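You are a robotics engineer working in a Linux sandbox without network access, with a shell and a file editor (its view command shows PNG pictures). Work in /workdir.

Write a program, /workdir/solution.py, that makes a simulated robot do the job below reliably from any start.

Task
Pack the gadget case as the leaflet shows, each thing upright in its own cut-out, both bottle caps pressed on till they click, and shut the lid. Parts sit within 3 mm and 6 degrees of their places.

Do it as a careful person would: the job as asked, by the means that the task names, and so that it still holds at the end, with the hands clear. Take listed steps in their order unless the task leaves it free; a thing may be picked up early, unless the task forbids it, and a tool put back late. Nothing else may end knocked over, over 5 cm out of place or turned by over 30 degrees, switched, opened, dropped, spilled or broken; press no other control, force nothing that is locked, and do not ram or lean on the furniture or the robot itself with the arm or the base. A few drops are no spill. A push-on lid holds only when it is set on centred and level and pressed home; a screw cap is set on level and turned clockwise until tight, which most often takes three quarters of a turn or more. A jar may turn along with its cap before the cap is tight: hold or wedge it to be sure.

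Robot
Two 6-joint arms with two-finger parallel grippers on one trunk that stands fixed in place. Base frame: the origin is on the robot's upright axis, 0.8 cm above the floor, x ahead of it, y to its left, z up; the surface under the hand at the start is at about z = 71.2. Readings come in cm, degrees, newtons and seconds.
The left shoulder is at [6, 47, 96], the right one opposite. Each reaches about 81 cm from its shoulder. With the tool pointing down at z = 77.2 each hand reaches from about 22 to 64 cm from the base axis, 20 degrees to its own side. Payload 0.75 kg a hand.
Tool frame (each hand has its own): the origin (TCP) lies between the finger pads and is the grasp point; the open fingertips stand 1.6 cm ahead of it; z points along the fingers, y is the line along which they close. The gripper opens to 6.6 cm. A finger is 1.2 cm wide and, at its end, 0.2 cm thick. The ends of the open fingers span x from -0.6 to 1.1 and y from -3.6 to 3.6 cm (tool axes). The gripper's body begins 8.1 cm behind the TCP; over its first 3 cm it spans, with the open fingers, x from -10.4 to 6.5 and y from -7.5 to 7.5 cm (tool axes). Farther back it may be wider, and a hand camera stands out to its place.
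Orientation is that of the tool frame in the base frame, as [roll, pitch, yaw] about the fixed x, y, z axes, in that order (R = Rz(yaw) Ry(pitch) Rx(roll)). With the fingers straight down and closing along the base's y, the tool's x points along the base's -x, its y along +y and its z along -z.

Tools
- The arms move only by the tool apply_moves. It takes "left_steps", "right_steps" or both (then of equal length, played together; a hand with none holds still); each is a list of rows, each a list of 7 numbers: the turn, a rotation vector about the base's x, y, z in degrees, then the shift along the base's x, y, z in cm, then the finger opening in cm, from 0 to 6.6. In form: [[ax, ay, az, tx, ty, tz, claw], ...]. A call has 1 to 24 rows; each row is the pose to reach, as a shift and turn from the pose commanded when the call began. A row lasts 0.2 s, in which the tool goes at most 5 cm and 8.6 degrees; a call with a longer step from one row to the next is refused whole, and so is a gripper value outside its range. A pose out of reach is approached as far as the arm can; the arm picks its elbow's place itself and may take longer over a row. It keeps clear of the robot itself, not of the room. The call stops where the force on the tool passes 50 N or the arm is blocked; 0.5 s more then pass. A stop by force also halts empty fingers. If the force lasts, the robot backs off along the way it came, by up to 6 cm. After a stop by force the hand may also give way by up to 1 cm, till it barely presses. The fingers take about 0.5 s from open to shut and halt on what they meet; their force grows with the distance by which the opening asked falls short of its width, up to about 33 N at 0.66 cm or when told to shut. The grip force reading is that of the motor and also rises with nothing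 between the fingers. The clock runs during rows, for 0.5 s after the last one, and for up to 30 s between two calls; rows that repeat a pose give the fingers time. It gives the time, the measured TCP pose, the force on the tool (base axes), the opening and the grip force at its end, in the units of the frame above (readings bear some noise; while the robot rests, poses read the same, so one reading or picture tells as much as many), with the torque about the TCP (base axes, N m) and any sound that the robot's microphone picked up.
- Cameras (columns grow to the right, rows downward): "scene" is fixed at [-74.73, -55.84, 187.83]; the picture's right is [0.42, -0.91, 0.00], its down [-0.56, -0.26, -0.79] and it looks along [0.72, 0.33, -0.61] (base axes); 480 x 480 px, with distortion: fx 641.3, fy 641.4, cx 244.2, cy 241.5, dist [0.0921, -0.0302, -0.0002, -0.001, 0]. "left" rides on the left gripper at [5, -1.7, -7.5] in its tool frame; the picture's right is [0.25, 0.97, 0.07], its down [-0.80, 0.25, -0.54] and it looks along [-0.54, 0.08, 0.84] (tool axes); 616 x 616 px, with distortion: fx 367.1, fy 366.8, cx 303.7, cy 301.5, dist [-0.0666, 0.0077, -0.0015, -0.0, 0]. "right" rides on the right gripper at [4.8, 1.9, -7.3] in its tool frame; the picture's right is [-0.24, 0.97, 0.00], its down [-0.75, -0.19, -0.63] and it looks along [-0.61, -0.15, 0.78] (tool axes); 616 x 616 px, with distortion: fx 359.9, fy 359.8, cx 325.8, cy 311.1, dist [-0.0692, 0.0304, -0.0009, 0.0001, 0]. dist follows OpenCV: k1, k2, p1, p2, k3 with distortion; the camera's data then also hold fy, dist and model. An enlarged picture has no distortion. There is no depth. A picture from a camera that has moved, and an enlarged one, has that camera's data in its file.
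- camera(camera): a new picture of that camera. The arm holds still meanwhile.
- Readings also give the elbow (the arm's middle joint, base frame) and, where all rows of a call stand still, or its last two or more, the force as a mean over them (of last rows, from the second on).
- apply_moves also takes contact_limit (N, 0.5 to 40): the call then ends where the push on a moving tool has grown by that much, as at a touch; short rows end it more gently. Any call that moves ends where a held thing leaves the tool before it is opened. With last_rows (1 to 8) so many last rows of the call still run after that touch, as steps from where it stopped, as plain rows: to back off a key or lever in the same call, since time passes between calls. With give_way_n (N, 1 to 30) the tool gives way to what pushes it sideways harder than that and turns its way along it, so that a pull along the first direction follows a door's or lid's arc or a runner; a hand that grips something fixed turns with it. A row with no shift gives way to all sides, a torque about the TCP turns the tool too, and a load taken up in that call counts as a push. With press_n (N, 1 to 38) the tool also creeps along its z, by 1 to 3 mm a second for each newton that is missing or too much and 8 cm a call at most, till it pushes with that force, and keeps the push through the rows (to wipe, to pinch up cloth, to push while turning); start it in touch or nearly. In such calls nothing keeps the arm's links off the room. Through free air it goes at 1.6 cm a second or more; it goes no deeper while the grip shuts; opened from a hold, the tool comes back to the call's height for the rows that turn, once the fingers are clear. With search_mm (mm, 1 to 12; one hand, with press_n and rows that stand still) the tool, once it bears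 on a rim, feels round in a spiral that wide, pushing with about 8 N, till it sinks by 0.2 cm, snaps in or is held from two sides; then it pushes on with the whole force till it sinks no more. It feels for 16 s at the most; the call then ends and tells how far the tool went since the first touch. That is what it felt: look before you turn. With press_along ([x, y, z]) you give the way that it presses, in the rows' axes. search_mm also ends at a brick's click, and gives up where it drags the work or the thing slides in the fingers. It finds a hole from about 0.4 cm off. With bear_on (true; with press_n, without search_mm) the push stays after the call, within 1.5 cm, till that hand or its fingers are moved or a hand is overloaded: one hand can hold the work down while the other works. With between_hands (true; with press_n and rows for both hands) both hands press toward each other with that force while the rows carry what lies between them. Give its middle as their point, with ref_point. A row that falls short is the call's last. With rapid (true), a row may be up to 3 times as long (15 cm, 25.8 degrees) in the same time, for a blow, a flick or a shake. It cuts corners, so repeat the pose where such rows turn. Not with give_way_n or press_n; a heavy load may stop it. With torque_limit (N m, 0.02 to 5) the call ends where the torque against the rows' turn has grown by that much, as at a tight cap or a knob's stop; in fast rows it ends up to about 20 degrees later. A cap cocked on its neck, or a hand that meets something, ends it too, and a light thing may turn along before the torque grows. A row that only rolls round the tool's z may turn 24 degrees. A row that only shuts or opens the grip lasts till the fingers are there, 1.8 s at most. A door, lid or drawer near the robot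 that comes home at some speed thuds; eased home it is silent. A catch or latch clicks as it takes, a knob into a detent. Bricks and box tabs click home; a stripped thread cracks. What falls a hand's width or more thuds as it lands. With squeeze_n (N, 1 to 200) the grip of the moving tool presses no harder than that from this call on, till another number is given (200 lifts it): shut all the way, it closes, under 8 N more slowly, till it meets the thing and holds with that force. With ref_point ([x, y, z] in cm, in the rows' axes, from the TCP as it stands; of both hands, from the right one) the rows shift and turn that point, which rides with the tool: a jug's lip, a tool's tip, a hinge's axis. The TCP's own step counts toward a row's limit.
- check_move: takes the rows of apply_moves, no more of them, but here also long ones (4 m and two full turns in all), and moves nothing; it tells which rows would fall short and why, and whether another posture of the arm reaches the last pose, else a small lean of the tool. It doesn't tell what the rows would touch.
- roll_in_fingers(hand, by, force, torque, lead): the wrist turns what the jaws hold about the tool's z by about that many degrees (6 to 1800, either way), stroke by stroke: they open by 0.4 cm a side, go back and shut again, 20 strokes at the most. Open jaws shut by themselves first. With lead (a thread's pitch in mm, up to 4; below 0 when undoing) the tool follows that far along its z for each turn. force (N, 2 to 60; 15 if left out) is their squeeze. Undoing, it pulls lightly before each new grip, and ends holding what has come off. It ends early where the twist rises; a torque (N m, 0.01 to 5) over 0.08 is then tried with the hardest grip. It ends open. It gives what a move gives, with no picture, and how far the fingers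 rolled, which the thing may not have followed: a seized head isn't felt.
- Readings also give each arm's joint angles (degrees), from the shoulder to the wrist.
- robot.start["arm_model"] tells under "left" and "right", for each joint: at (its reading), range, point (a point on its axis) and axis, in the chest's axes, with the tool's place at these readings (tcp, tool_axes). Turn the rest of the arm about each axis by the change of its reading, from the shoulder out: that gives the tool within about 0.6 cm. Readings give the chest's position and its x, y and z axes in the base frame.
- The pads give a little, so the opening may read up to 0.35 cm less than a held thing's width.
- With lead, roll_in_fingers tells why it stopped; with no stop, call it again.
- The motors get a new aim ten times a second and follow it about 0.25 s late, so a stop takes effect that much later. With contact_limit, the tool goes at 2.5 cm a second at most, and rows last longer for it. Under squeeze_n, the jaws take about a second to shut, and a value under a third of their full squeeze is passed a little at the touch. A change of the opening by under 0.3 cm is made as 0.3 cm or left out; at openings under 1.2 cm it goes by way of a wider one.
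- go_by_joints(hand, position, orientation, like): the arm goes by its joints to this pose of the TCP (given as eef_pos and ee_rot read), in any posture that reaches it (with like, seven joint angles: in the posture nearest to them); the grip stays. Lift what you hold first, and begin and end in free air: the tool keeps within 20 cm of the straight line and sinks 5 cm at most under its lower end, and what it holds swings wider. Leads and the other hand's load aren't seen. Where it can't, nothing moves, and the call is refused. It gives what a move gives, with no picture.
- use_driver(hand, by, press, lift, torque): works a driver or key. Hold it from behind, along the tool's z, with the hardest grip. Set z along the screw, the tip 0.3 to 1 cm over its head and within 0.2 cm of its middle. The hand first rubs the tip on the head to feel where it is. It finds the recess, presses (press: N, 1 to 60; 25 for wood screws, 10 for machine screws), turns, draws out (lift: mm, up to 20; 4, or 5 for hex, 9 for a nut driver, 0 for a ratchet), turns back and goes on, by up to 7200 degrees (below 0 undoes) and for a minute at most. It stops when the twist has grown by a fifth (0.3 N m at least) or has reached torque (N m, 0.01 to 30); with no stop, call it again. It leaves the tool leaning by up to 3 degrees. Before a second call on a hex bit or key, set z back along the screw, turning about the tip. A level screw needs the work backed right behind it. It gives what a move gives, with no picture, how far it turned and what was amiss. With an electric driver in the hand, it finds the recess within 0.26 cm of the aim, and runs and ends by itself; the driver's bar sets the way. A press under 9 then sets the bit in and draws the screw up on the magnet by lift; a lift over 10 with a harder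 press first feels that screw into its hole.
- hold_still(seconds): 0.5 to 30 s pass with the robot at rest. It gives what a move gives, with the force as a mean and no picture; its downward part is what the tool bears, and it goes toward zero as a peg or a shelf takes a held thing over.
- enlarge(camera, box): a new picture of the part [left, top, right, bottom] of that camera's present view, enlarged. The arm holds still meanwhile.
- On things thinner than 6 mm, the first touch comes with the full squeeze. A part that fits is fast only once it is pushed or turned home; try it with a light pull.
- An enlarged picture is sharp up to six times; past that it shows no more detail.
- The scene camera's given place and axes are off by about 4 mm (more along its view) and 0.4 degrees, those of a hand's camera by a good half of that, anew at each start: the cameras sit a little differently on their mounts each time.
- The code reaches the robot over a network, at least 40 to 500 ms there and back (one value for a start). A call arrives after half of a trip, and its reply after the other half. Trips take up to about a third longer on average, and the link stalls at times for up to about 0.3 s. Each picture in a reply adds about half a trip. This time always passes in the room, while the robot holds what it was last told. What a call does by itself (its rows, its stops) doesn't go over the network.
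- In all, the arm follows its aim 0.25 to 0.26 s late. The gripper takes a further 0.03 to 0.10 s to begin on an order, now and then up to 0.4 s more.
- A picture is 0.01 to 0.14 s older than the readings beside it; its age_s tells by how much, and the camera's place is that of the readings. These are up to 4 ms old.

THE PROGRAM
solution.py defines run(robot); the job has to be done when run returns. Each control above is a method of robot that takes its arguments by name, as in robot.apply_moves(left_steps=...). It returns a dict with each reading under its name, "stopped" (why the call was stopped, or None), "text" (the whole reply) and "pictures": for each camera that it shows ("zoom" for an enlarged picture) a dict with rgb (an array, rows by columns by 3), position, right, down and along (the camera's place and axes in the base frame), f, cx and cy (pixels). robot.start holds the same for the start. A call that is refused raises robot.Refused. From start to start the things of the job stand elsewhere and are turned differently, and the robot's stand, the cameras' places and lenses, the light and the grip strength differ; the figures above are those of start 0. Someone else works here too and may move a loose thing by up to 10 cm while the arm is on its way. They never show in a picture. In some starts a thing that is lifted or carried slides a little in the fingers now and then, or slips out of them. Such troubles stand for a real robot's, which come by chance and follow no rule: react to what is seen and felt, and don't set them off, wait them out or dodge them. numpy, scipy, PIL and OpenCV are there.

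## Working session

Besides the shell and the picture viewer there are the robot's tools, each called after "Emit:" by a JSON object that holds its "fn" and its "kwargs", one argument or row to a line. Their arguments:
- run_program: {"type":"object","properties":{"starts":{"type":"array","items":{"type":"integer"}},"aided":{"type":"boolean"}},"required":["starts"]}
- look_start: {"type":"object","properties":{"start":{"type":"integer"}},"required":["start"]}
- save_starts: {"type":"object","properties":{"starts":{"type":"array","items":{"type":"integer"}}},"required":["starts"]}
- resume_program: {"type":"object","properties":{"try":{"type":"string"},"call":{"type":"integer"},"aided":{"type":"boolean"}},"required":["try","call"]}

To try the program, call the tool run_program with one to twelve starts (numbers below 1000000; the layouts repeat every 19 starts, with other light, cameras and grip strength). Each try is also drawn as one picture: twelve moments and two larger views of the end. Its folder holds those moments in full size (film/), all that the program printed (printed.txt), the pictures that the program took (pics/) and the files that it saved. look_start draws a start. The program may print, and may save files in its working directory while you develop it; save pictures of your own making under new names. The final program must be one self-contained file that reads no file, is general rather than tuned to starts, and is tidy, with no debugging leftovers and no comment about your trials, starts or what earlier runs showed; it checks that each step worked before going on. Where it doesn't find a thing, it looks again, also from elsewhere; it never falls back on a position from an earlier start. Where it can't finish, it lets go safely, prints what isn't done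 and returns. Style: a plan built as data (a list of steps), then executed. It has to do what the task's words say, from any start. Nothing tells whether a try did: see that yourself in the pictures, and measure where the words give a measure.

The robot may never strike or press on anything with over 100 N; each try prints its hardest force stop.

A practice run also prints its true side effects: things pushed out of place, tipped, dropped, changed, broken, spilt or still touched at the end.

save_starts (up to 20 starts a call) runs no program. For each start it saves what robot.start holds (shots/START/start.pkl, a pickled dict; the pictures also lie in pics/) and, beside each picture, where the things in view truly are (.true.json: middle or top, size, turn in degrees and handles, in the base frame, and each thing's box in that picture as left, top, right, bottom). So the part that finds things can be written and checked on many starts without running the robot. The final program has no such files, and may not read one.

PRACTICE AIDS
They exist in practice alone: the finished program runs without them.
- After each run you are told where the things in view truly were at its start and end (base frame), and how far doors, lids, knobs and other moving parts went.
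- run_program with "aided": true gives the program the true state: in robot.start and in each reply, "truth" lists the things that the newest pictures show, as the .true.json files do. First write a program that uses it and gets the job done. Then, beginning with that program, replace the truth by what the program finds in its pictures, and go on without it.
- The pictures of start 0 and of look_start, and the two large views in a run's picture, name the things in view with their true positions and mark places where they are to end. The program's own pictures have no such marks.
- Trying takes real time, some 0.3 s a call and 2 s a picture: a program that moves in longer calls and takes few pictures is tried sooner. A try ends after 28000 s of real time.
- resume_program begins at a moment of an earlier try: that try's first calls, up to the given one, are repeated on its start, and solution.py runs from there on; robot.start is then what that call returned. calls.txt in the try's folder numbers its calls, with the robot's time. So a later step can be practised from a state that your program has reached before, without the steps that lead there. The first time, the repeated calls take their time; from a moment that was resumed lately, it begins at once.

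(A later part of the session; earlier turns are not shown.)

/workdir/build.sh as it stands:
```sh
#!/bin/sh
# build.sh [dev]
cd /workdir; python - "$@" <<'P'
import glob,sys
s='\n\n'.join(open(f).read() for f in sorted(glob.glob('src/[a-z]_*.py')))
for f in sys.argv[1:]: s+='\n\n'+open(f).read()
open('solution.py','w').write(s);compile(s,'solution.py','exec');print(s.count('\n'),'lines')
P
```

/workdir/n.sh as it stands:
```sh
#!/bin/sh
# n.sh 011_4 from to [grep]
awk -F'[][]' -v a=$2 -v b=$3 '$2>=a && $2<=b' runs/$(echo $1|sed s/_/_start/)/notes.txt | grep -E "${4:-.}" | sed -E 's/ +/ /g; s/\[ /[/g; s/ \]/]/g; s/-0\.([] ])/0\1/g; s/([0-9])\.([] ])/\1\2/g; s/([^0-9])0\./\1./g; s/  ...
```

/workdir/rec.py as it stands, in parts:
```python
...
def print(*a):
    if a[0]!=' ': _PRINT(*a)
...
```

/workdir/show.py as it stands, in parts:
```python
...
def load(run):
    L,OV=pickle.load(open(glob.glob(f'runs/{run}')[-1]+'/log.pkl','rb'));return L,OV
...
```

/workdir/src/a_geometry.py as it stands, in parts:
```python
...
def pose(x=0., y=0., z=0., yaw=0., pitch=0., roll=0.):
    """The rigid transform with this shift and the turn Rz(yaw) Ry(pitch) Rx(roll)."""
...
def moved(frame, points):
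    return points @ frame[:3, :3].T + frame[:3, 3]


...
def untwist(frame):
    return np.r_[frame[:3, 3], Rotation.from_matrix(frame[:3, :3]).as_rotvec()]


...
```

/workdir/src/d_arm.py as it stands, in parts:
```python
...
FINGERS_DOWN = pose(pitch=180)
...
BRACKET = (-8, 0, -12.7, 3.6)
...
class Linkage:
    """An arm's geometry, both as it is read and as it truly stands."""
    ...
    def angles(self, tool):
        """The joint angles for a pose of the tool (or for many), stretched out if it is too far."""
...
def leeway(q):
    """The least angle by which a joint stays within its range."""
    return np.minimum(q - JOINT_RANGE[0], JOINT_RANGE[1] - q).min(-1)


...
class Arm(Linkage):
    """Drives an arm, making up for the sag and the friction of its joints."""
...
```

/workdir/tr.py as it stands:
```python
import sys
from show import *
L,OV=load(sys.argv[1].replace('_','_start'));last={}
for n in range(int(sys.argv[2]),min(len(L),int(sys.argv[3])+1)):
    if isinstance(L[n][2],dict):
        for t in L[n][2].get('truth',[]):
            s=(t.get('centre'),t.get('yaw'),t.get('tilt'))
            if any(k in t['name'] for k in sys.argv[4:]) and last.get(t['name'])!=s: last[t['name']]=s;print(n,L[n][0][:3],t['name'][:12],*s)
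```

```bash
cd /workdir && cat src/c_vision.py; cat off.py; cat show.py
```

```text
# ---------------------------------------------------------------- seeing

# pose: the fit. information, pull: the picture's own cost round that pose, d'Id - 2 pull'd.
# match: how much of the outline in view lies on edges. seen: how much outline is in view.
Fit = namedtuple("Fit", "pose covariance information pull match seen")
OPPONENT = np.float32([[1 / 3, 1 / 3, 1 / 3], [0.6, -0.6, 0], [0.35, 0.35, -0.7]])
DOTS = 30


@cache
def stamp_of(mark):
    """A picture of a mark, with DOTS pixels to the cm."""
    ink = cv2.putText(np.zeros((140, 460), np.uint8), mark.text, (20, 105), cv2.FONT_HERSHEY_DUPLEX, 4, 255, 13)
    if mark.text == ".":
        ink = cv2.circle(0 * ink, (70, 70), 60, 255, -1)
    x, y, width, height = cv2.boundingRect(ink)
    stamp = cv2.resize(np.float32(ink[y:y + height, x:x + width]) * mark.ink,
                       (round(mark.width * DOTS), round(mark.height * DOTS)), interpolation=cv2.INTER_AREA)
    return cv2.GaussianBlur(np.pad(stamp, 5), (0, 0), 1)


def lookup(image, pixels):
    grid = pixels.astype(np.float32).reshape(len(pixels), -1, 2)
    values = cv2.remap(image, grid, None, cv2.INTER_LINEAR, borderMode=cv2.BORDER_REPLICATE)
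    return values.reshape(pixels.shape[:-1] + image.shape[2:])


def told_pose(picture):
    """The camera's pose that came with a picture."""
    camera = pose(*picture["position"])
    camera[:3, :3] = Rotation.from_matrix(np.c_[picture["right"], picture["down"], picture["along"]]).as_matrix()
    return camera


class View:
    """A picture, freed of its distortion, with the camera's pose."""

    def __init__(self, picture, camera):
        self.camera, self.told = camera, told_pose(picture)
        self.lens = np.array([[picture["f"], 0, picture["cx"]],
                              [0, picture.get("fy", picture["f"]), picture["cy"]], [0, 0, 1.]])
        height, width = picture["rgb"].shape[:2]
        grid = cv2.initUndistortRectifyMap(self.lens, np.array(picture.get("dist", [0.] * 5)),
                                           None, self.lens, (width, height), cv2.CV_32FC1)
        self.rgb = cv2.remap(np.uint8(picture["rgb"]), *grid, cv2.INTER_CUBIC,
                             borderMode=cv2.BORDER_REPLICATE)
        self.tones = cv2.transform(np.float32(self.rgb), OPPONENT)
        self.open = np.pad(np.ones((height - 8, width - 8), np.float32), 4)
        self.maps = {}
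        self.arm = self.q = None

    @property
    def eye(self):
        return self.camera[:3, 3]

    def sway(self, frame):
        """The covariance that the arm's own errors give to a pose seen in this view."""
        return spread(frame, 0.06, 0.2, self.arm.true_frames(self.q)[5])

    def project(self, frame, points):
        rays = moved(inv(self.camera) @ frame, points)
        return rays[..., :2] / np.maximum(rays[..., 2:], 0.3) * np.diag(self.lens)[:2] + self.lens[:2, 2]

    def cover(self, frame, solids, margin):
        """Leaves out the part of the picture that these solids fill."""
        self.maps.clear()
        for solid in solids:
            hull = cv2.convexHull(self.project(frame, solid.points).astype(np.int32))
            cv2.fillConvexPoly(self.open, hull, 0)
            cv2.polylines(self.open, [hull], True, 0, 2 * margin)

    def strike(self, frame, edges):
        """Leaves out a narrow band along these edges."""
        self.maps.clear()
        for point, (x, y) in zip(edges.points, self.project(frame, edges.points)):
            cv2.circle(self.open, (round(x), round(y)), round(0.25 * self.pixels_per_cm(frame, point[None])), 0, -1)

    def pixels_per_cm(self, frame, points):
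        return self.lens[0, 0] / np.median(norm(moved(frame, points) - self.eye, axis=1))

    def normals(self, frame, edges):
        """Where the edges lie in the picture, and their outward normals there."""
        pixels = self.project(frame, edges.points)
        ahead = self.project(frame, edges.points + 0.01 * edges.directions) - pixels
        ahead /= norm(ahead, axis=1, keepdims=True) + 1e-9
        return pixels, np.c_[-ahead[:, 1], ahead[:, 0]]

    def evidence(self, step):
        """Shrunk maps of how likely an edge is: 16 ways of getting lighter, 8 of changing."""
        if step not in self.maps:
            tones, free = (cv2.resize(image, None, fx=1 / step, fy=1 / step,
                                      interpolation=cv2.INTER_AREA)
                           for image in (self.tones, self.open))
            gx, gy = (cv2.Scharr(tones, -1, k, 1 - k, scale=1 / 32) for k in (1, 0))
            xx, xy, yy = ((a * b) @ np.ones(3, np.float32) for a, b in ((gx, gx), (gx, gy), (gy, gy)))
            total = np.sqrt(xx + yy)
            ridge = np.maximum(total - 0.9 * cv2.GaussianBlur(total, (0, 0), 1.2), 0) ** 2
            free = np.float32(free > 0.99)
            strength = free * ridge / (ridge + 1)
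            maps = np.empty((24,) + free.shape, np.float32)
            for k in range(8):
                c, s = math.cos(k * math.pi / 8), math.sin(k * math.pi / 8)
                aligned = (c * c * xx + 2 * c * s * xy + s * s * yy) / (xx + yy + 1e-3)
                edge = strength * np.clip(4 * aligned - 2.85, 0, 1)
                lighter = c * gx[..., 0] + s * gy[..., 0] > 0
                maps[k] = cv2.GaussianBlur(edge * lighter, (0, 0), 1.1)
                maps[k + 16] = cv2.GaussianBlur(edge, (0, 0), 1.1)
                maps[k + 8] = maps[k + 16] - maps[k]
            self.maps[step] = np.int8((np.minimum(170 * maps, 100) - 20) * free)
        return self.maps[step]

    def scores(self, frame, edges, poses, tolerance):
        """How well edges that were made for the frame suit each of many poses near it."""
        if len(edges.points) < 5:
            return np.zeros(len(poses))
        wanted = tolerance * self.pixels_per_cm(frame, edges.points) / 1.4
        step = min((1, 1.5, 2, 3, 4, 6, 8, 12), key=lambda s: abs(math.log(s / wanted)))
        maps = self.evidence(step)
        normal = self.normals(frame, edges)[1]
        way = np.round(np.arctan2(normal[:, 1], normal[:, 0]) * 8 / math.pi).astype(np.int32)
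        layer = np.where(edges.side == 0, 16 + way % 8, (way + 8 * (edges.side < 0)) % 16)
        shrink = np.array([[1, 0, 0.5], [0, 1, 0.5], [0, 0, step]])
        cameras = np.float32(shrink @ self.lens @ inv(self.camera)[:3] @ poses)
        points = np.float32(np.c_[edges.points, np.ones(len(layer))].T)
        u, v, w = (cameras[:, k] @ points for k in range(3))
        w = 1 / np.maximum(w, 0.1)
        height, width = maps.shape[1:]
        row, column = (np.int32(np.clip(a * w, 0, n - 1)) for a, n in ((v, height), (u, width)))
        values = maps.take((np.int32(layer) * height + row) * width + column)
        return values @ np.float32(edges.weight / edges.weight.sum() / 100)

    def coloured(self, body):
        """A mask of what may be the body by its hue, be it paler or deeper."""
        if body.colour is None:
            return self.open
        own, hues = (t[..., 1:] / (t[..., :1] + 15) for t in (OPPONENT @ body.colour, self.tones))
        depth = np.clip(hues @ own / (own @ own), 0.35, 1.7)
        return self.open * (norm(hues - depth[..., None] * own, axis=2) < 0.13)

    def area(self, body, frame):
        """A mask of what shows of the body at this pose."""
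        outline = cv2.convexHull(np.int32(self.project(body.sized(frame), body.points)))
        return cv2.fillConvexPoly(np.zeros_like(self.open), outline, 1) * self.open > 0

    def hue_share(self, body, frame):
        inside = self.coloured(body)[self.area(body, frame)]
        return inside.sum() / (len(inside) + 1)

    def patchiness(self, body, frame):
        """How much of a plain body's area at this pose is unlike the rest of it."""
        inside = self.tones[self.area(body, frame)]
        return (norm(inside - np.median(inside, 0), axis=1) > 40).mean() if len(inside) else 0.

    def legible(self, thing, frame):
        """How clearly, from 0 to 1, the mark shows where it would be at this pose; NaN if hidden."""
        mark, stamp, frame = thing.mark, stamp_of(thing.mark), thing.sized(frame)
        place, eye = pose(mark.x, 0, thing.size[2]), moved(inv(frame), self.eye)
        if mark.z:
            place = pose(z=mark.z, yaw=math.degrees(math.atan2(eye[1], eye[0]))) @ pose(thing.size[0] / 2, pitch=90)
        x, y = np.meshgrid(*((n / 2 + 3.5 - np.arange(n + 8)) / DOTS for n in stamp.shape), indexing="ij")
        pixels, eye = self.project(frame @ place, np.dstack([x, y, 0 * x])), moved(inv(place), eye)
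        if lookup(self.open, pixels).mean() < 0.7 or eye[2] < 0.2 * norm(eye):
            return math.nan
        patch, stamp = (image - cv2.GaussianBlur(image, (0, 0), 3)
                        for image in (lookup(self.tones, pixels)[..., 0], stamp))
        return max(0., cv2.matchTemplate(patch, stamp, cv2.TM_CCOEFF_NORMED).max()) ** 2

    def offsets(self, pixels, normal, side, grain, reach):
        """The way along each normal to the likeliest edge, and how clear that edge is."""
        steps = np.arange(-reach - 1.5, reach + 1.6, 0.5)
        across = pixels[:, None] + grain * steps[:, None] * normal[:, None]
        lengthwise = grain * np.c_[normal[:, 1], -normal[:, 0]][:, None]
        tones = cv2.GaussianBlur(self.tones, (0, 0), 0.65 * grain)
        profiles = [lookup(tones, across + k * lengthwise) for k in (-2.4, -1.2, 0, 1.2, 2.4)]
        slope = 2 * np.gradient(np.mean(profiles, 0), axis=1)
        change, askew = norm(slope, axis=2), norm(profiles[0] - profiles[-1], axis=2) / 2
        peak = ((change > np.roll(change, 1, 1)) & (change >= np.roll(change, -1, 1))
                & (abs(steps) <= reach) & (slope[..., 0] * side[:, None] >= 0))
        appeal = peak * change ** 0.7 * np.exp(-1.4 * (steps / reach) ** 2)
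        best = appeal.argmax(1).clip(1, len(steps) - 2)
        a, b, c = (change[np.arange(len(best)), best + k] for k in (-1, 0, 1))
        between = np.clip(0.25 * (a - c) / np.minimum(a - 2 * b + c, -1e-6), -0.25, 0.25)
        clear = peak.any(1) * b ** 3 / (b ** 3 + 16 + askew[np.arange(len(best)), best] ** 3)
        return grain * (steps[best] + between), clear

    def fit(self, body, guess, covariance, others=()):
        """The pose near the guess at which the body's outline lies on the picture's edges."""
        frame = hunt([self], body, guess, covariance, others)
        prior = inv(covariance + 1e-12 * np.eye(6))
        for reach in (4, 2.5):
            edges = body.edges(frame, self.eye, others)
            if len(edges.points):
                shown = lookup(self.open, self.project(frame, edges.points)) > 0.99
                edges = Edges(*(column[shown] for column in edges))
            seen = edges.weight.sum() * body.spacing
            if seen < 1.5:
                return Fit(guess, covariance, np.zeros((6, 6)), np.zeros(6), 0., 0.)
            grain = max(1., 0.045 * self.pixels_per_cm(frame, edges.points))
            for _ in range(3):
                pixels, normal = self.normals(frame, edges)
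                offset, clear = self.offsets(pixels, normal, edges.side, grain, reach)
                rate = np.array([((self.project(frame @ nudge, edges.points) - pixels) * normal).sum(1)
                                 for nudge in twist(1e-4 * np.eye(6))]) / 1e-4
                trust = edges.weight * clear / (1 + (2 * offset / (grain * reach)) ** 2) ** 2
                trust /= (0.7 * grain) ** 2 * (1 + trust.sum() / 60)
                information, pull = rate * trust @ rate.T, rate * trust @ offset
                change = np.linalg.solve(information + prior, pull - prior @ untwist(inv(guess) @ frame))
                frame = frame @ twist(change)
        hits = clear * np.exp(-0.5 * ((offset - change @ rate) / grain) ** 2)
        return Fit(frame, inv(information + prior), information, pull - information @ change,
                   np.average(hits, weights=edges.weight), seen)


def hunt(views, body, frame, covariance, others):
    """A rough pose: the best of random ones, drawn ever closer together."""
    random = np.random.default_rng(0)
    root = np.linalg.cholesky(covariance + 1e-12 * np.eye(6))
    outlines = {view: body.edges(frame, view.eye, others) for view in views}
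    points = np.concatenate([edges.points for edges in outlines.values()])
    if len(points) < 5:
        return frame
    draws = random.normal(size=(3000, 6)) * 1.2
    tolerance = min(0.6, 0.5 * np.std([moved(t, points) - points for t in twist(draws[:20] @ root.T)]) + 0.05)
    for _ in range(3 + int(tolerance / 0.09)):
        poses = frame @ twist(draws @ root.T)
        score = sum(view.scores(frame, edges, poses, tolerance) for view, edges in outlines.items())
        best = draws[np.argsort(0.003 * (draws ** 2).sum(1) - score)[:40]]
        jitter = random.multivariate_normal(np.zeros(6), 0.5 * np.cov(best.T), 500)
        draws = np.r_[best, best[random.integers(0, 20, 500)] + jitter]
        tolerance = max(0.75 * tolerance, min(tolerance, 0.12))
    return frame @ twist(root @ best[0])


def sweep(views, body, turns, centre, reach, grid, count, relief=None):
    """The best few poses of a body, out of these turns at every place round the centre.

    The body stands as high as the centre, or rests on the relief."""
    tiles = math.ceil(reach / (16 * grid))
    side = 2 * reach / tiles
    cells = np.array(list(product(np.arange(grid - side, side, 2 * grid) / 2, repeat=2)))
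    may_show, found = {view: cv2.dilate(view.coloured(body), np.ones((7, 7))) for view in views}, []
    for corner, turn in product(product((np.arange(tiles) + 0.5) * side - reach, repeat=2), turns):
        places = centre + np.pad(cells + corner, ((0, 0), (0, 1))) + turn[:3, 3]
        if relief:
            places[:, 2] = relief.resting_heights(turn, places)
        middle = pose(*turn[:3, 2] * body.size[2] / 2)
        hues = sum(lookup(mask, view.project(middle, places)) for view, mask in may_show.items())
        places = places[hues > 0.5 * len(views)]
        if len(places):
            poses = np.tile(turn, (len(places), 1, 1))
            poses[:, :3, 3] = places
            frame = poses.mean(0)
            score = sum(view.scores(frame, body.edges(frame, view.eye), poses, grid) for view in views)
            found.append((score.max(), poses[score.argmax()]))
    best = []
    for score, frame in sorted(found, key=lambda entry: -entry[0]):
        if score > 0.05 and len(best) < count and all(norm((frame - other)[:3, 3]) > 4 * grid for other in best):
            best.append(frame)
    return best


def locate(views, body, guess, covariance, others):
    """The pose near the guess that suits several views best, and each view's own fit there."""
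    frame, prior = hunt(views, body, guess, covariance, others), inv(covariance)
    frame = hunt(views, body, frame, 0.25 * covariance, others)
    for _ in range(2):
        normal, slope, fits = prior, -prior @ untwist(inv(guess) @ frame), []
        for view in views:
            fit = view.fit(body, frame, view.sway(frame) + 0.01 * covariance, others)
            soften = inv(np.eye(6) + fit.information @ view.sway(frame))
            normal = normal + soften @ fit.information
            slope = slope + soften @ (fit.pull + fit.information @ untwist(inv(frame) @ fit.pose))
            fits.append((view, fit))
        frame = frame @ twist(np.linalg.solve(normal, slope))
    return frame, fits
"""offline scene from a recorded run: scene(run,n) at checkpoint n; rview(S,L,n) a recorded view"""
from show import *
def scene(run,n=None):
    run=run.replace('_','_start');L,OV=load(run);ST=pickle.load(open(f'runs/{run}/states.pkl','rb'));n=max(k for k in ST if n is None or k<=n)
    Body_scale,v,A,trays,angle,B=pickle.loads(ST[n][1])
    while 'left_eef_pos' not in L[n][2]: n-=1
    start={**L[n][2],'pictures':{c:{**p,'rgb':cv2.imdecode(p['png'],1)} for c,p in L[0][2]['pictures'].items()}}
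    S=Scene(type('R',(),dict(start=start)));Body.scale=Body_scale;S.trays=[Tray(*t) for t in trays];S.lid.angle=angle;S.calibration.values=v[:62]
    for a,x in zip(S.arms,A): a.mount,a.errors,a.aim,a.claw=x
    S.case.put(B['case'][0]);S.lid.put(B['lid'][0],S.case)
    for k,t in S.things.items():
        if k in B:
            t.put(B[k][0]);t.has_clicked=B[k][2]
            if B[k][1]: t.parent,t.local=t.seat.holder,t.seat.local
    return S,L
def rview(S,L,n):
    a=S.arms[L[n][1]['camera']=='right'];m=n
    while not isinstance(L[m][2],dict) or 'left_eef_pos' not in L[m][2]: m-=1
    a.read(L[m][2]);a.robot=type('R',(),dict(camera=lambda camera:{'pictures':{camera:picture(L,n)}}));v=a.look();v.n=n;return v
# show.py RUN n1 n2 .. [s=400] [c=3] [z=name]  : recorded pictures with their fits
import sys
from dev import *
def load(run):
    L,OV=pickle.load(open(glob.glob(f'runs/{run}')[-1]+'/log.pkl','rb'));return L,OV
def picture(L,n):
    p=dict(list(L[n][2]['pictures'].values())[0]);p['rgb']=cv2.imdecode(p['png'],1);return p
def overlay(L,OV,n,size=400,zoom=None):
    v=View(picture(L,n),np.eye(4));c=np.array(v.rgb.shape[:2])/2;h=c[0];F=OV.get(n,[])
    best={}
    for f in F:
        if f[0] not in best or f[1]>=best[f[0]][1]: best[f[0]]=f
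    for f in best.values():
        if zoom and zoom in f[0] and len(f[2]): u=f[2].clip(0,len(v.rgb));c=(u.min(0)+u.max(0))/2;h=np.ptp(u,axis=0).max()*.9+10
    k=size/2/h;M=np.array([[-k,0,k*c[0]+size/2],[0,-k,k*c[1]+size/2]])
    im=cv2.warpAffine((255*(v.rgb/255)**.75).astype(np.uint8),M,(size,size),flags=cv2.INTER_CUBIC)
    for f in best.values():
        for u in f[2]@M[:,:2].T+M[:,2]:
            if abs(u).max()<1e4: cv2.circle(im,tuple((u*16).astype(int)),9,(0,255,0) if f[1]>.5 else (255,0,0),-1,cv2.LINE_AA,4)
    return lab(im,f'{n}{L[n][1]["camera"][0]}')
if __name__=='__main__':
    kw=dict(a.split('=') for a in sys.argv[1:] if '=' in a);ims=[]
    for a in sys.argv[1:]:
        if '=' in a: continue
        if '_' in a: L,OV=load(a.replace('_','_start'));continue
        lo,hi=(a.split('-')*2)[:2]
        ims+=[overlay(L,OV,n,int(kw.get('s',400)),kw.get('z')) for n in range(int(lo),min(int(hi)+1,len(L))) if L[n][0] in('camera','enlarge') and isinstance(L[n][2],dict)]
    mont(ims,int(kw.get('c',3)),'tmp/a.png')
```

```bash
cd /workdir && rm -f tmp/*.png; ./n.sh 028_51 447 720 'EXAMINE|SEARCH|TROUBLE' | head -40; python show.py 028_51 449-453 s=400 c=3 z=flash
```

```text
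[447] TROUBLE the flashlight slipped out of the fingers
[447] SEARCH flashlight
[539] TROUBLE the flashlight is not to be found
[539] SEARCH flashlight
[632] TROUBLE the flashlight is not to be found
[632] SEARCH flashlight
```

View /workdir/tmp/a.png

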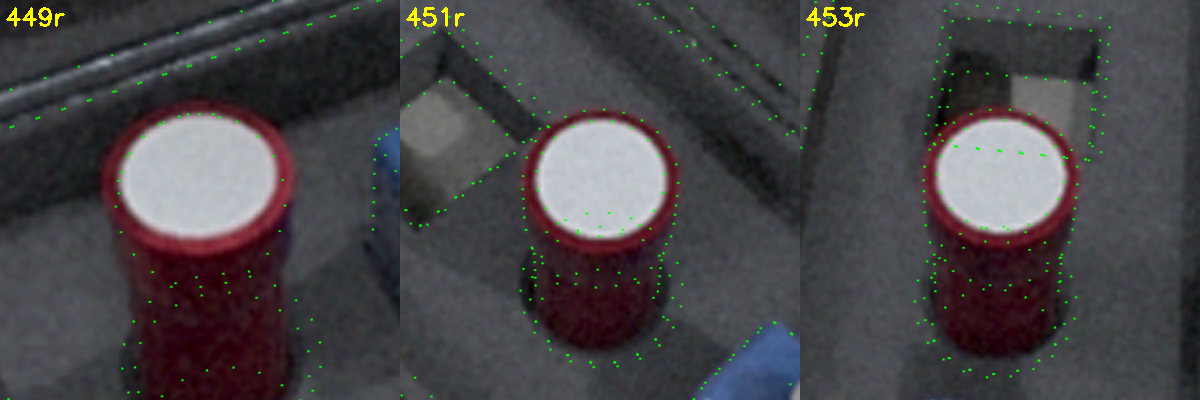

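```bash
cd /workdir && rm -f tmp/*.png; ./n.sh 028_49 78 100 'EXAMINE|SEARCH|INJ|PICK|PUT' | head; python tr.py 028_49 76 100 mouse; python show.py 028_49 88-97 s=330 c=3 z=mouse
```

```text
[81] SEARCH mouse
[87] EXAMINE mouse [46.63 .92 73.42]
[97] EXAMINED (array([46.51, 1.09, 75.36]), 177, 10, False) [1.25 1.11 1.44 1.43]
76 app travel mouse [51.7, 35.9, 86.1] -176.0 20
77 app travel mouse [48.5, 21.5, 90.0] -130.0 24
78 app travel mouse [46.3, 1.4, 74.7] -80.0 0
```

View /workdir/tmp/a.png

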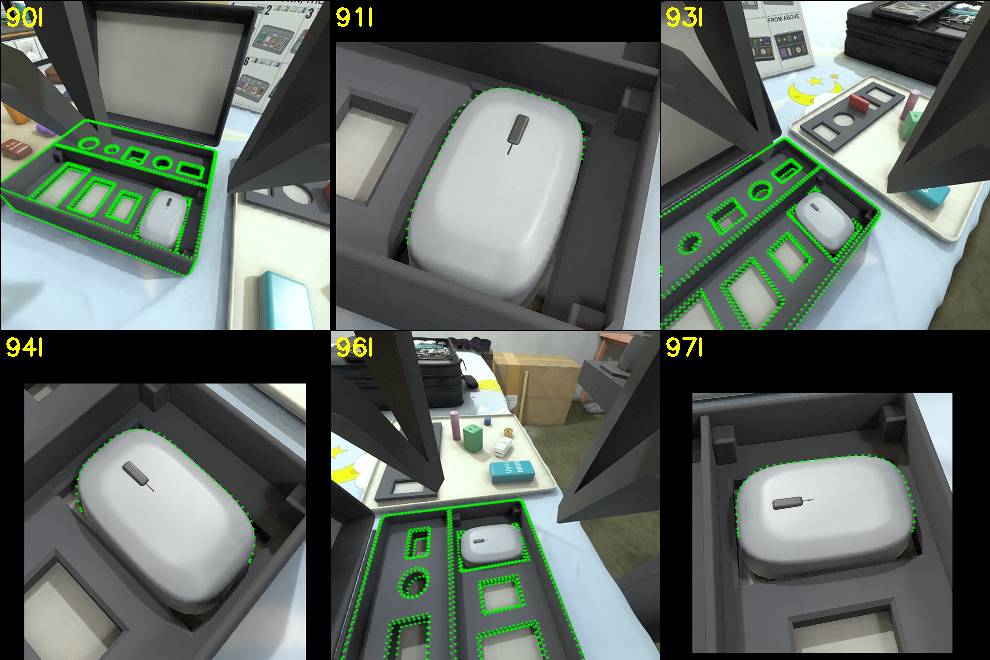

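```bash
cd /workdir && python tr.py 028_48 505 530 flash; ./n.sh 028_48 500 520 'PICK|PUT|INJ|REPLY'; echo; python tr.py 028_50 625 779 balm insert; ./n.sh 028_50 385 779 'PICK|PUT|INJ|REPLY|EXAMINED|TROUBLE' | cut -c1-200 | uniq -c | head -70
```

```text
505 app mini flashli [37.2, 28.8, 76.0] -179.0 0
508 app mini flashli [37.1, 28.8, 76.0] -178.0 0
509 app mini flashli [37.1, 28.8, 84.8] -178.0 0
510 app mini flashli [40.5, 0.2, 85.0] -114.0 1
512 app mini flashli [40.5, 0.0, 79.3] -113.0 1
514 app mini flashli [40.3, 0.1, 78.4] -113.0 0
515 app mini flashli [40.4, 0.2, 78.4] -113.0 1
516 go_ mini flashli [40.0, 0.7, 78.4] -113.0 2
517 go_ mini flashli [39.9, 0.7, 78.4] -113.0 2
518 app mini flashli [40.0, 0.7, 80.1] -113.0 2
519 app mini flashli [40.8, 23.1, 97.8] -90.0 2
520 app mini flashli [25.5, 41.2, 100.8] -67.0 2
528 app mini flashli [25.5, 41.3, 100.8] -67.0 2
530 app mini flashli [25.8, 14.5, 1.6] -2.0 88
[501] PICK flashlight left [38.21 28.44 72.91] w 2.52 tool z [-.03 -.07 -1] x [.4 .91 -.08]
[508] PUT flashlight case [-6.6 8.4 2.8] 75 depth .0
[513] INJECT flashlight

625 app foam insert [54.8, -31.7, 74.9] 78.0 0
625 app lip balm [43.1, -38.1, 76.2] -154.0 0
628 app lip balm [43.0, -38.1, 76.2] -154.0 1
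629 app lip balm [42.9, -38.1, 85.4] -153.0 1
630 app lip balm [55.8, -14.2, 87.3] -171.0 8
631 app lip balm [53.4, 4.1, 85.4] 172.0 1
633 app lip balm [53.6, 3.5, 79.9] 172.0 0
635 app lip balm [53.2, 3.4, 76.4] 172.0 0
636 app lip balm [53.3, 3.4, 76.4] 173.0 0
637 go_ lip balm [53.2, 3.2, 76.4] 173.0 0
639 app lip balm [53.2, 3.2, 81.3] 173.0 0
640 app lip balm [47.3, -22.0, 98.3] 148.0 16
641 app lip balm [25.1, -42.6, 101.9] 119.0 31
642 app lip balm [25.1, -42.6, 101.9] 118.0 31
669 app lip balm [-47.6, -45.1, 1.5] 83.0 90
752 app foam insert [54.8, -31.6, 74.9] 78.0 0
753 app foam insert [54.8, -31.4, 75.2] 78.0 1
754 app foam insert [54.8, -31.5, 84.2] 78.0 1
755 app foam insert [42.9, -23.6, 83.2] 115.0 7
756 app foam insert [29.9, -24.5, 80.9] 176.0 15
758 app foam insert [30.0, -23.8, 81.8] 177.0 15
760 app foam insert [29.9, -23.9, 76.0] 178.0 8
762 app foam insert [29.9, -23.5, 76.0] 176.0 4
763 app foam insert [29.7, -23.7, 75.6] 176.0 3
764 app foam insert [-8.5, -32.2, 6.1] 10.0 152
765 cam foam insert [-12.8, -37.7, 2.6] -10.0 171
766 app foam insert [-12.7, -37.9, 2.6] -10.0 167
      1 [392] PUT mist bottle case [5.21 -9.81 .4] 0 depth 2.37
      1 [397] TROUBLE the mist bottle has slid in the fingers
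      1 [397] PUT mist bottle None [31.5 -23.68 75.15] -87 depth .3
      1 [407] PICK mist bottle right [31.74 -23.4 74.57] w 2.13 tool z [-.67 .04 -.74] x [-.74 .04 .67]
      1 [413] PUT mist bottle case [5.21 -9.81 .4] 0 depth 2.37
      1 [414] REPLY stopped in row 7 (right hand): the held thing left the tool; the commanded pose is now the measured one []
      1 [417] TROUBLE the mist bottle slipped out of the fingers
      1 [433] EXAMINED (array([37.01, -24.58, 74.82]), 89, 51, False) [1.49 1.49 1.44 1.44]
      1 [433] PICK mist bottle right [37.01 -24.58 74.82] w 2.13 tool z [.63 -.01 -.77] x [.77 -.02 .63]
      1 [437] REPLY None ["right hand out of reach, approached as far as the arm can: row 3 (row 3: the arm would meet the robot's body; short by 1.6 cm and .0 degrees)"]
      1 [440] TROUBLE a pose was out of reach
      1 [440] PICK mist bottle right [37.02 -24.48 74.78] w 2.13 tool z [.63 .01 -.78] x [.78 -.03 .63]
      1 [443] REPLY None ["right hand out of reach, approached as far as the arm can: row 3 (row 3: the arm would meet the robot's body; short by 1.5 cm and .0 degrees)"]
      1 [446] TROUBLE a pose was out of reach
      1 [446] PICK mist bottle right [37.01 -24.47 74.78] w 2.13 tool z [.63 .01 -.78] x [.78 -.04 .63]
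      1 [449] REPLY None ["right hand out of reach, approached as far as the arm can: row 3 (row 3: the arm would meet the robot's body; short by 1.4 cm and .0 degrees)"]
      1 [452] TROUBLE a pose was out of reach
      1 [452] PICK mist bottle right [37.01 -24.46 74.76] w 2.13 tool z [.69 .01 -.72] x [.72 -.04 .69]
      1 [455] REPLY None ["right hand out of reach, approached as far as the arm can: row 1 (row 1: the arm would meet the robot's body; short by .5 cm and .0 degrees)"]
      1 [458] TROUBLE a pose was out of reach
      1 [458] PICK mist bottle right [37.04 -24.46 74.73] w 2.13 tool z [.69 .02 -.72] x [.72 -.04 .69]
      1 [461] REPLY None ["right hand out of reach, approached as far as the arm can: row 1 (row 1: the arm would meet the robot's body; short by .3 cm and .0 degrees)"]
      1 [464] TROUBLE a pose was out of reach
      1 [464] PICK mist bottle right [37.03 -24.56 74.77] w 2.13 tool z [.68 -.03 -.73] x [.73 -.01 .68]
      1 [468] REPLY None ["right hand out of reach, approached as far as the arm can: row 2 (row 2: the arm would meet the robot's body; short by 1.4 cm and .0 degrees)"]
      1 [471] TROUBLE a pose was out of reach
      1 [471] PICK mist bottle right [37 -24.47 74.69] w 2.13 tool z [.68 -.01 -.73] x [-.73 .02 -.68]
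      1 [479] PUT mist bottle case [5.21 -9.81 .4] 0 depth 2.37
      1 [490] PICK adaptor right [45.48 -27.84 73.35] w 3.09 tool z [.56 .13 -.82] x [-.8 -.19 -.57]
      1 [498] PUT adaptor case [5.21 .28 .4] 0 depth 2.37
      1 [499] INJECT adaptor
      1 [503] TROUBLE the adaptor slipped out of the fingers
      1 [519] EXAMINED (array([56.49, -8.42, 78.78]), 90, -89, False) [1.67 1.57 1.57 1.57 1.68 1.46 1.83 1.48]
      1 [519] PICK adaptor right [56.49 -8.42 78.78] w 5.02 tool z [.35 .01 -.94] x [.94 .01 .35]
      1 [526] PUT adaptor case [-1.59 2.91 4.6] 27 depth .0
      1 [536] PICK adaptor right [47.49 .88 77.53] w 3.09 tool z [.77 .01 -.64] x [.64 .01 .77]
      1 [544] PUT adaptor case [5.21 .28 .4] 0 depth 2.37
      1 [555] PICK cologne left [58.8 27.55 73.39] w 2.9 tool z [.17 .05 -.98] x [-.95 -.27 -.18]
      1 [564] PUT cologne case [5.21 9.99 .4] -60 depth 2.37
      1 [573] PICK flashlight left [36.96 39.38 73.37] w 2.61 tool z [.35 .53 -.77] x [-.42 -.64 -.64]
      1 [580] PUT flashlight case [5.21 -4.89 .4] -105 depth 2.37
      1 [581] INJECT flashlight
      1 [585] TROUBLE the flashlight slipped out of the fingers
      1 [601] EXAMINED (array([43.82, 25.19, 74.07]), 88, -172, False) [1.95 .97]
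      1 [601] PICK flashlight left [43.82 25.19 74.07] w 2.61 tool z [.73 .16 -.66] x [.67 .03 .74]
      1 [608] PUT flashlight case [5.21 -4.89 .4] -45 depth 2.37
      1 [619] PICK lip balm right [43.28 -38.4 73.36] w 1.84 tool z [.11 .56 -.82] x [-.16 -.81 -.57]
      1 [628] PUT lip balm case [5.21 5.08 .4] -30 depth 2.37
      1 [634] INJECT lip balm
      1 [638] TROUBLE the lip balm slipped out of the fingers
      1 [657] EXAMINED False [.56 .56]
      1 [666] EXAMINED False [.79 .83]
      1 [669] REPLY None ['heard: thud, thud, thud, thud']
      1 [687] EXAMINED False [.62 .71]
      1 [719] EXAMINED (array([57.11, -44.3 , 73.85]), 90, -12, False) [1.2 1.3]
      1 [719] PICK insert right [54.82 -31.86 73.37] w 4.83 tool z [0 0 -1] x [-.21 -.98 0]
      1 [725] PUT insert None [44.9 -25.9 73.15] -108 depth .3
      1 [725] INJECT insert
      1 [729] TROUBLE the insert slipped out of the fingers
      1 [747] EXAMINED (array([54.97, -31.93, 73.4]), 1, 168, False) [1.6]
      9 [747] TROUBLE no arm can take the lip balm to its place
      1 [747] PICK lip balm right [57.11 -44.3 73.85] w 1.8 tool z [.07 .35 -.94] x [-.98 .2 0]
      1 [753] PUT lip balm None [42.16 -21.06 74.34] 87 depth .3
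      2 [757] TROUBLE the lip balm has slid in the fingers
      1 [757] PUT lip balm None [42.16 -21.06 74.34] 87 depth .3
      1 [764] REPLY None ['heard: thud, thud']
      1 [775] EXAMINED False [1.12 1.1]
```

```bash
cd /workdir && cat src/a_geometry.py | sed -n 1,153p; cat > e6.py <<'E'
def run(robot):
    a=Arm(robot,'right');out=[]
    for name,R in (('fw39',pose(pitch=-39)@pose(yaw=180)@FINGERS_DOWN),('dn',pose(yaw=180)@FINGERS_DOWN),('fw39b',pose(pitch=-39)@FINGERS_DOWN)):
      for y in (0,-12,-24,-36,-48):
        for z in (75,85):
            last=None
            for x in range(46,14,-2):
                T=pose(x,y,z)@R
                if leeway(a.angles(T))<0: 
                    if last: break
                    continue
                row=np.r_[np.degrees(untwist(T@inv(a.reading))[3:]),(T-a.reading)[:3,3],4].tolist()
                up=list(row);up[5]+=12;up[3]+=4
                t=robot.check_move(right_steps=[up,row])['text'];last=(x,'')
                if 'row 2:' in t and 'body' in t.split('row 2:')[1]:
                    last=(x,t.split('row 2:')[1].split('short by')[1][:8],moved(T,np.array(BRACKET[:3])).round().tolist());break
            out.append(f'{name} {y} {z} {last}')
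    print('\n'.join(out))
E
./build.sh e6.py
```

```text
"""Packs the gadget case as its leaflet shows and shuts the lid.

Things are found by fitting the outlines of their shapes to the hand cameras' pictures.
Sightings of the case also calibrate the arms. Units are cm, degrees and newtons; a twist
is a small motion (shift, rotation vector in radians).
"""
import math
from collections import namedtuple
from contextlib import suppress
from functools import cache
from itertools import product

import cv2
import numpy as np
from numpy.linalg import inv, norm
from scipy.spatial.transform import Rotation


class Trouble(Exception):
    """A step has not worked."""


# ---------------------------------------------------------------- geometry

def pose(x=0., y=0., z=0., yaw=0., pitch=0., roll=0.):
    """The rigid transform with this shift and the turn Rz(yaw) Ry(pitch) Rx(roll)."""
    (ca, sa), (cb, sb), (cc, sc) = ((math.cos(a), math.sin(a))
                                    for a in map(math.radians, (yaw, pitch, roll)))
    return np.array([[ca * cb, ca * sb * sc - sa * cc, ca * sb * cc + sa * sc, x],
                     [sa * cb, sa * sb * sc + ca * cc, sa * sb * cc - ca * sc, y],
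                     [-sb, cb * sc, cb * cc, z],
                     [0, 0, 0, 1]])


def moved(frame, points):
    return points @ frame[:3, :3].T + frame[:3, 3]


def raised(frame, height):
    return pose(z=height) @ frame


def backed(tool, way):
    """A tool's pose drawn back as near straight up as the plane between its fingers allows."""
    up = np.array([0, 0, 1]) - tool[2, 1] * tool[:3, 1]
    return pose(*way * up / up[2]) @ tool


def twist(motion):
    """The transform of a twist, or the transforms of a stack of them."""
    motion = np.array(motion, float)
    frame = np.tile(np.eye(4), motion.shape[:-1] + (1, 1))
    frame[..., :3, :3] = Rotation.from_rotvec(motion[..., 3:]).as_matrix()
    frame[..., :3, 3] = motion[..., :3]
    return frame


def untwist(frame):
    return np.r_[frame[:3, 3], Rotation.from_matrix(frame[:3, :3]).as_rotvec()]


def adjoint(frame):
    """Takes twists that are given in a frame to that frame's parent."""
    turn, shift = frame[:3, :3], frame[:3, 3]
    return np.block([[turn, np.cross(shift, turn.T).T], [np.zeros((3, 3)), turn]])


def spread(frame, shift, turn, axes=None):
    """Covariance of a pose that is off by so many cm and degrees (by default in room axes)."""
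    axes = pose(*frame[:3, 3]) if axes is None else axes
    sigma = np.r_[np.ones(3) * shift, np.radians(np.ones(3) * turn)]
    root = adjoint(inv(frame) @ axes) * sigma
    return root @ root.T


def heading(frame):
    return math.degrees(math.atan2(-frame[0, 1], frame[1, 1]))


def lean(frame):
    return math.degrees(math.acos(np.clip(frame[2, 2], -1, 1)))


def ring(size, radius, z, at=(0, 0), inset=0.):
    """A level rectangle with round corners, counter-clockwise."""
    half = np.maximum(np.array(size[:2]) / 2 - inset, 0.01)
    radius = np.clip(radius - inset, 0.01, half.min())
    arc = np.linspace(0, math.pi / 2, 7 if radius > 0.45 else 3)
    angle = np.concatenate([arc + k * math.pi / 2 for k in range(4)])
    corner = np.repeat([(1, 1), (-1, 1), (-1, -1), (1, -1)], len(arc), 0) * (half - radius)
    flat = corner + radius * np.c_[np.cos(angle), np.sin(angle)] + at
    return np.c_[flat, np.full(len(flat), z)]


def along(loop, spacing):
    """Evenly spaced points on a closed line, and the line's direction at each."""
    step = np.roll(loop, -1, 0) - loop
    length = norm(step, axis=1) + 1e-9
    end = np.cumsum(length)
    count = max(8, int(end[-1] / spacing))
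    way = (np.arange(count) + 0.5) * end[-1] / count
    k = np.searchsorted(end, way)
    direction = step[k] / length[k, None]
    return loop[k] + direction * (way - end[k] + length[k])[:, None], direction


FACET_AXES = np.array([pose(yaw=yaw, pitch=pitch)[:3, :3] for yaw, pitch in
                       [(0, 0), (0, 180), *product(np.arange(0, 360, 22.5), (45, 90, 135))]])
FACETS = FACET_AXES[:, :, 2].T.copy()
# The turns that lay a box on each of its faces, the upright one first.
FACES = [pose(), pose(pitch=90), pose(pitch=-90), pose(roll=90), pose(roll=-90), pose(pitch=180)]


class Solid:
    """A convex piece of a body. Going into it counts in full, or less if it is only supposed."""

    certainty = 1.

    def __init__(self, points):
        self.points = np.array(points, float)
        self.support = (self.points @ FACETS).max(0)

    def silhouette(self, eye):
        rays = (self.points - eye) @ FACET_AXES[np.argmax(eye @ FACETS - self.support)]
        flat = rays[:, :2] / np.maximum(-rays[:, 2:], 1e-3)
        return self.points[cv2.convexHull(flat.astype(np.float32), returnPoints=False)[:, 0]]

    def hides(self, eye, points, margin):
        """Which of the points are behind or inside the solid, grown by the margin."""
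        rate = (eye - points) @ FACETS + 1e-9
        cut = (self.support + margin - points @ FACETS) / rate
        return np.where(rate < 0, cut, 0).max(1) < np.where(rate > 0, cut, 1).min(1)


def prism(size, radius, profile, at=(0, 0)):
    """A solid made of rings; the profile lists each ring's (inset, height)."""
    return Solid(np.concatenate([ring(size, radius, z, at, inset) for inset, z in profile]))


def block(size, low, high, at=(0, 0), radius=0.):
    return prism(size, radius, [(0, low), (0, high)], at)


def pebble(size, low, high, radius, at=(0, 0)):
    """A box with all its edges rounded."""
    arc = [(radius * (1 - math.cos(a)), radius * (1 - math.sin(a)))
           for a in np.linspace(0, math.pi / 2, 5)]
    return prism(size, radius, [(i, z) for i, d in arc for z in (low + d, high - d)], at)


def drum(width, low, high, bevel=(0, 0)):
    """A cylinder whose top edge is bevelled by (inset, height)."""
    return prism((width, width), width / 2, [(0, low), (0, high - bevel[1]), (bevel[0], high)])
2197 lines
```

Emit:
{"fn": "run_program", "kwargs": {
  "starts": [50],
  "aided": true
}}

```text
start 50: the program ran to its end; ended at 67 s after 322 calls; force stops 0; side effects: none; picture: runs/029_start50/film.png
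truly, at the start (base frame, cm): gadget case middle [48.8, -1.5, 75.0], turned -90.0 degrees; foam insert middle [54.6, -31.8, 74.9], turned 78.0 degrees; mini battery bank middle [39.0, -21.6, 74.2], turned 30.0 degrees; folding charger middle [38.5, 21.6, 74.3], turned 177.0 degrees; fast charger middle [48.3, 39.7, 74.3], turned 14.0 degrees; travel mouse middle [58.8, 38.9, 74.4], turned -12.0 degrees; cologne bottle middle [58.5, 27.7, 76.1], turned -4.0 degrees; lip balm middle [43.1, -38.2, 76.2], turned -154.0 degrees; travel adaptor middle [45.3, -27.4, 75.5], turned -77.0 degrees; mini flashlight middle [36.7, 39.5, 76.3], turned 52.0 degrees; body mist bottle middle [49.7, 31.7, 76.0], turned 60.0 degrees; earbud case middle [54.8, 19.7, 74.2], turned 82.0 degrees; card reader middle [34.0, -31.3, 74.0], turned -30.0 degrees; cable reel middle [37.2, 31.5, 74.1], turned 119.0 degrees; mint tin middle [46.4, 21.2, 74.0], turned -157.0 degrees; cologne cap middle [36.9, -34.8, 73.8], turned -166.0 degrees
truly, at the end (base frame, cm): gadget case middle [48.8, -1.5, 75.0], turned -90.0 degrees; foam insert middle [54.6, -31.8, 74.9], turned 78.0 degrees; mini battery bank middle [39.0, -21.6, 74.2], turned 30.0 degrees; folding charger middle [38.5, 21.6, 74.3], turned 177.0 degrees; fast charger middle [48.3, 39.7, 74.3], turned 14.0 degrees; travel mouse middle [58.8, 38.9, 74.4], turned -12.0 degrees; cologne bottle middle [58.5, 27.7, 76.1], turned -4.0 degrees; lip balm middle [43.1, -38.2, 76.2], turned -154.0 degrees; travel adaptor middle [45.3, -27.4, 75.5], turned -77.0 degrees; mini flashlight middle [36.7, 39.5, 76.3], turned 52.0 degrees; body mist bottle middle [49.7, 31.7, 76.0], turned 60.0 degrees; earbud case middle [54.8, 19.7, 74.2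], turned 82.0 degrees; card reader middle [34.0, -31.3, 74.0], turned -30.0 degrees; cable reel middle [37.2, 31.5, 74.1], turned 119.0 degrees; mint tin middle [46.4, 21.2, 74.0], turned -157.0 degrees; cologne cap middle [36.9, -34.8, 73.8], turned -166.0 degrees
fw39 0 75 (32, ' 5.6 cm ', [18.0, 0.0, 80.0])
fw39 0 85 (16, '')
fw39 -12 75 (32, ' 5.6 cm ', [18.0, -12.0, 80.0])
fw39 -12 85 (16, '')
fw39 -24 75 (32, ' 5.6 cm ', [18.0, -24.0, 80.0])
fw39 -24 85 (16, '')
fw39 -36 75 (32, ' 5.6 cm ', [18.0, -36.0, 80.0])
fw39 -36 85 (24, ' 1.0 cm ', [10.0, -36.0, 90.0])
fw39 -48 75 None
fw39 -48 85 (30, '')
dn 0 75 (20, ' 0.8 cm ', [12.0, 0.0, 88.0])
dn 0 85 (16, '')
dn -12 75 (20, ' 0.8 cm ', [12.0, -12.0, 88.0])
dn -12 85 (16, '')
dn -24 75 (20, ' 0.8 cm ', [12.0, -24.0, 88.0])
dn -24 85 (16, '')
dn -36 75 (22, ' 0.5 cm ', [14.0, -36.0, 88.0])
dn -36 85 (16, ' 0.9 cm ', [8.0, -36.0, 98.0])
dn -48 75 None
dn -48 85 None
fw39b 0 75 (26, ' 5.8 cm ', [24.0, 0.0, 90.0])
fw39b 0 85 (16, '')
fw39b -12 75 (26, ' 5.8 cm ', [24.0, -12.0, 90.0])
fw39b -12 85 (16, '')
fw39b -24 75 (26, ' 5.8 cm ', [24.0, -24.0, 90.0])
fw39b -24 85 (16, '')
fw39b -36 75 (40, '')
fw39b -36 85 (20, ' 1.6 cm ', [18.0, -36.0, 100.0])
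fw39b -48 75 None
fw39b -48 85 (30, '')
```

```bash
cd /workdir && python - <<'E'
from show import *
L,OV=load('028_start50')
A=Linkage(-1,None)
for n in list(range(433,445))+[455,461,468]:
    r=L[n][2]
    if 'right_eef_pos' in r:
        T=pose(*r['right_eef_pos'],*r['right_ee_rot'][::-1]);print(n,L[n][0][:5],len(L[n][1].get('right_steps',[])),r['right_eef_pos'],np.round(r['right_joint angles']),moved(T,np.array(BRACKET[:3])).round(),'OUT' if 'out of reach' in r['text'] else '')
E
grep -l "out of reach" runs/02[3-7]*/notes.txt
```

```text
434 apply 15 [33.5, -32.57, 84.6] [ 40.   6.   0. 131. -29.  44. -71.] [ 25. -24.  94.] 
435 apply 15 [32.6, -26.08, 83.23] [ 56.   9.   0. 140. -74.  34. -56.] [ 19. -25.  88.] 
437 apply 6 [32.55, -26.06, 82.08] [ 57.  11.   0. 140. -78.  33. -50.] [ 18. -25.  87.] OUT
438 apply 3 [32.55, -26.06, 82.08] [ 57.  11.   0. 140. -78.  33. -50.] [ 18. -25.  87.] 
439 go_by 0 [32.25, -26.52, 82.71] [ 56.  10.   0. 140. -73.  34. -56.] [ 18. -25.  88.] 
440 go_by 0 [32.25, -26.53, 82.78] [ 56.   9.   0. 140. -73.  34. -56.] [ 18. -25.  88.] 
441 apply 4 [32.69, -25.88, 83.36] [ 56.   9.   0. 140. -74.  33. -55.] [ 19. -25.  89.] 
443 apply 6 [32.71, -25.97, 81.99] [ 56.  12.   0. 140. -80.  32. -48.] [ 19. -25.  87.] OUT
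444 apply 3 [32.71, -25.98, 81.99] [ 56.  12.   0. 140. -80.  32. -48.] [ 19. -25.  87.] 
455 apply 6 [32.61, -26.07, 83.25] [ 59.  10.   0. 142. -84.  37. -43.] [ 18. -25.  87.] OUT
461 apply 6 [32.61, -26.14, 83.21] [ 58.  10.   0. 142. -84.  36. -43.] [ 18. -25.  87.] OUT
468 apply 6 [32.62, -25.86, 82.95] [ 59.  12.   0. 140. -79.  38. -49.] [ 18. -25.  87.] OUT
```

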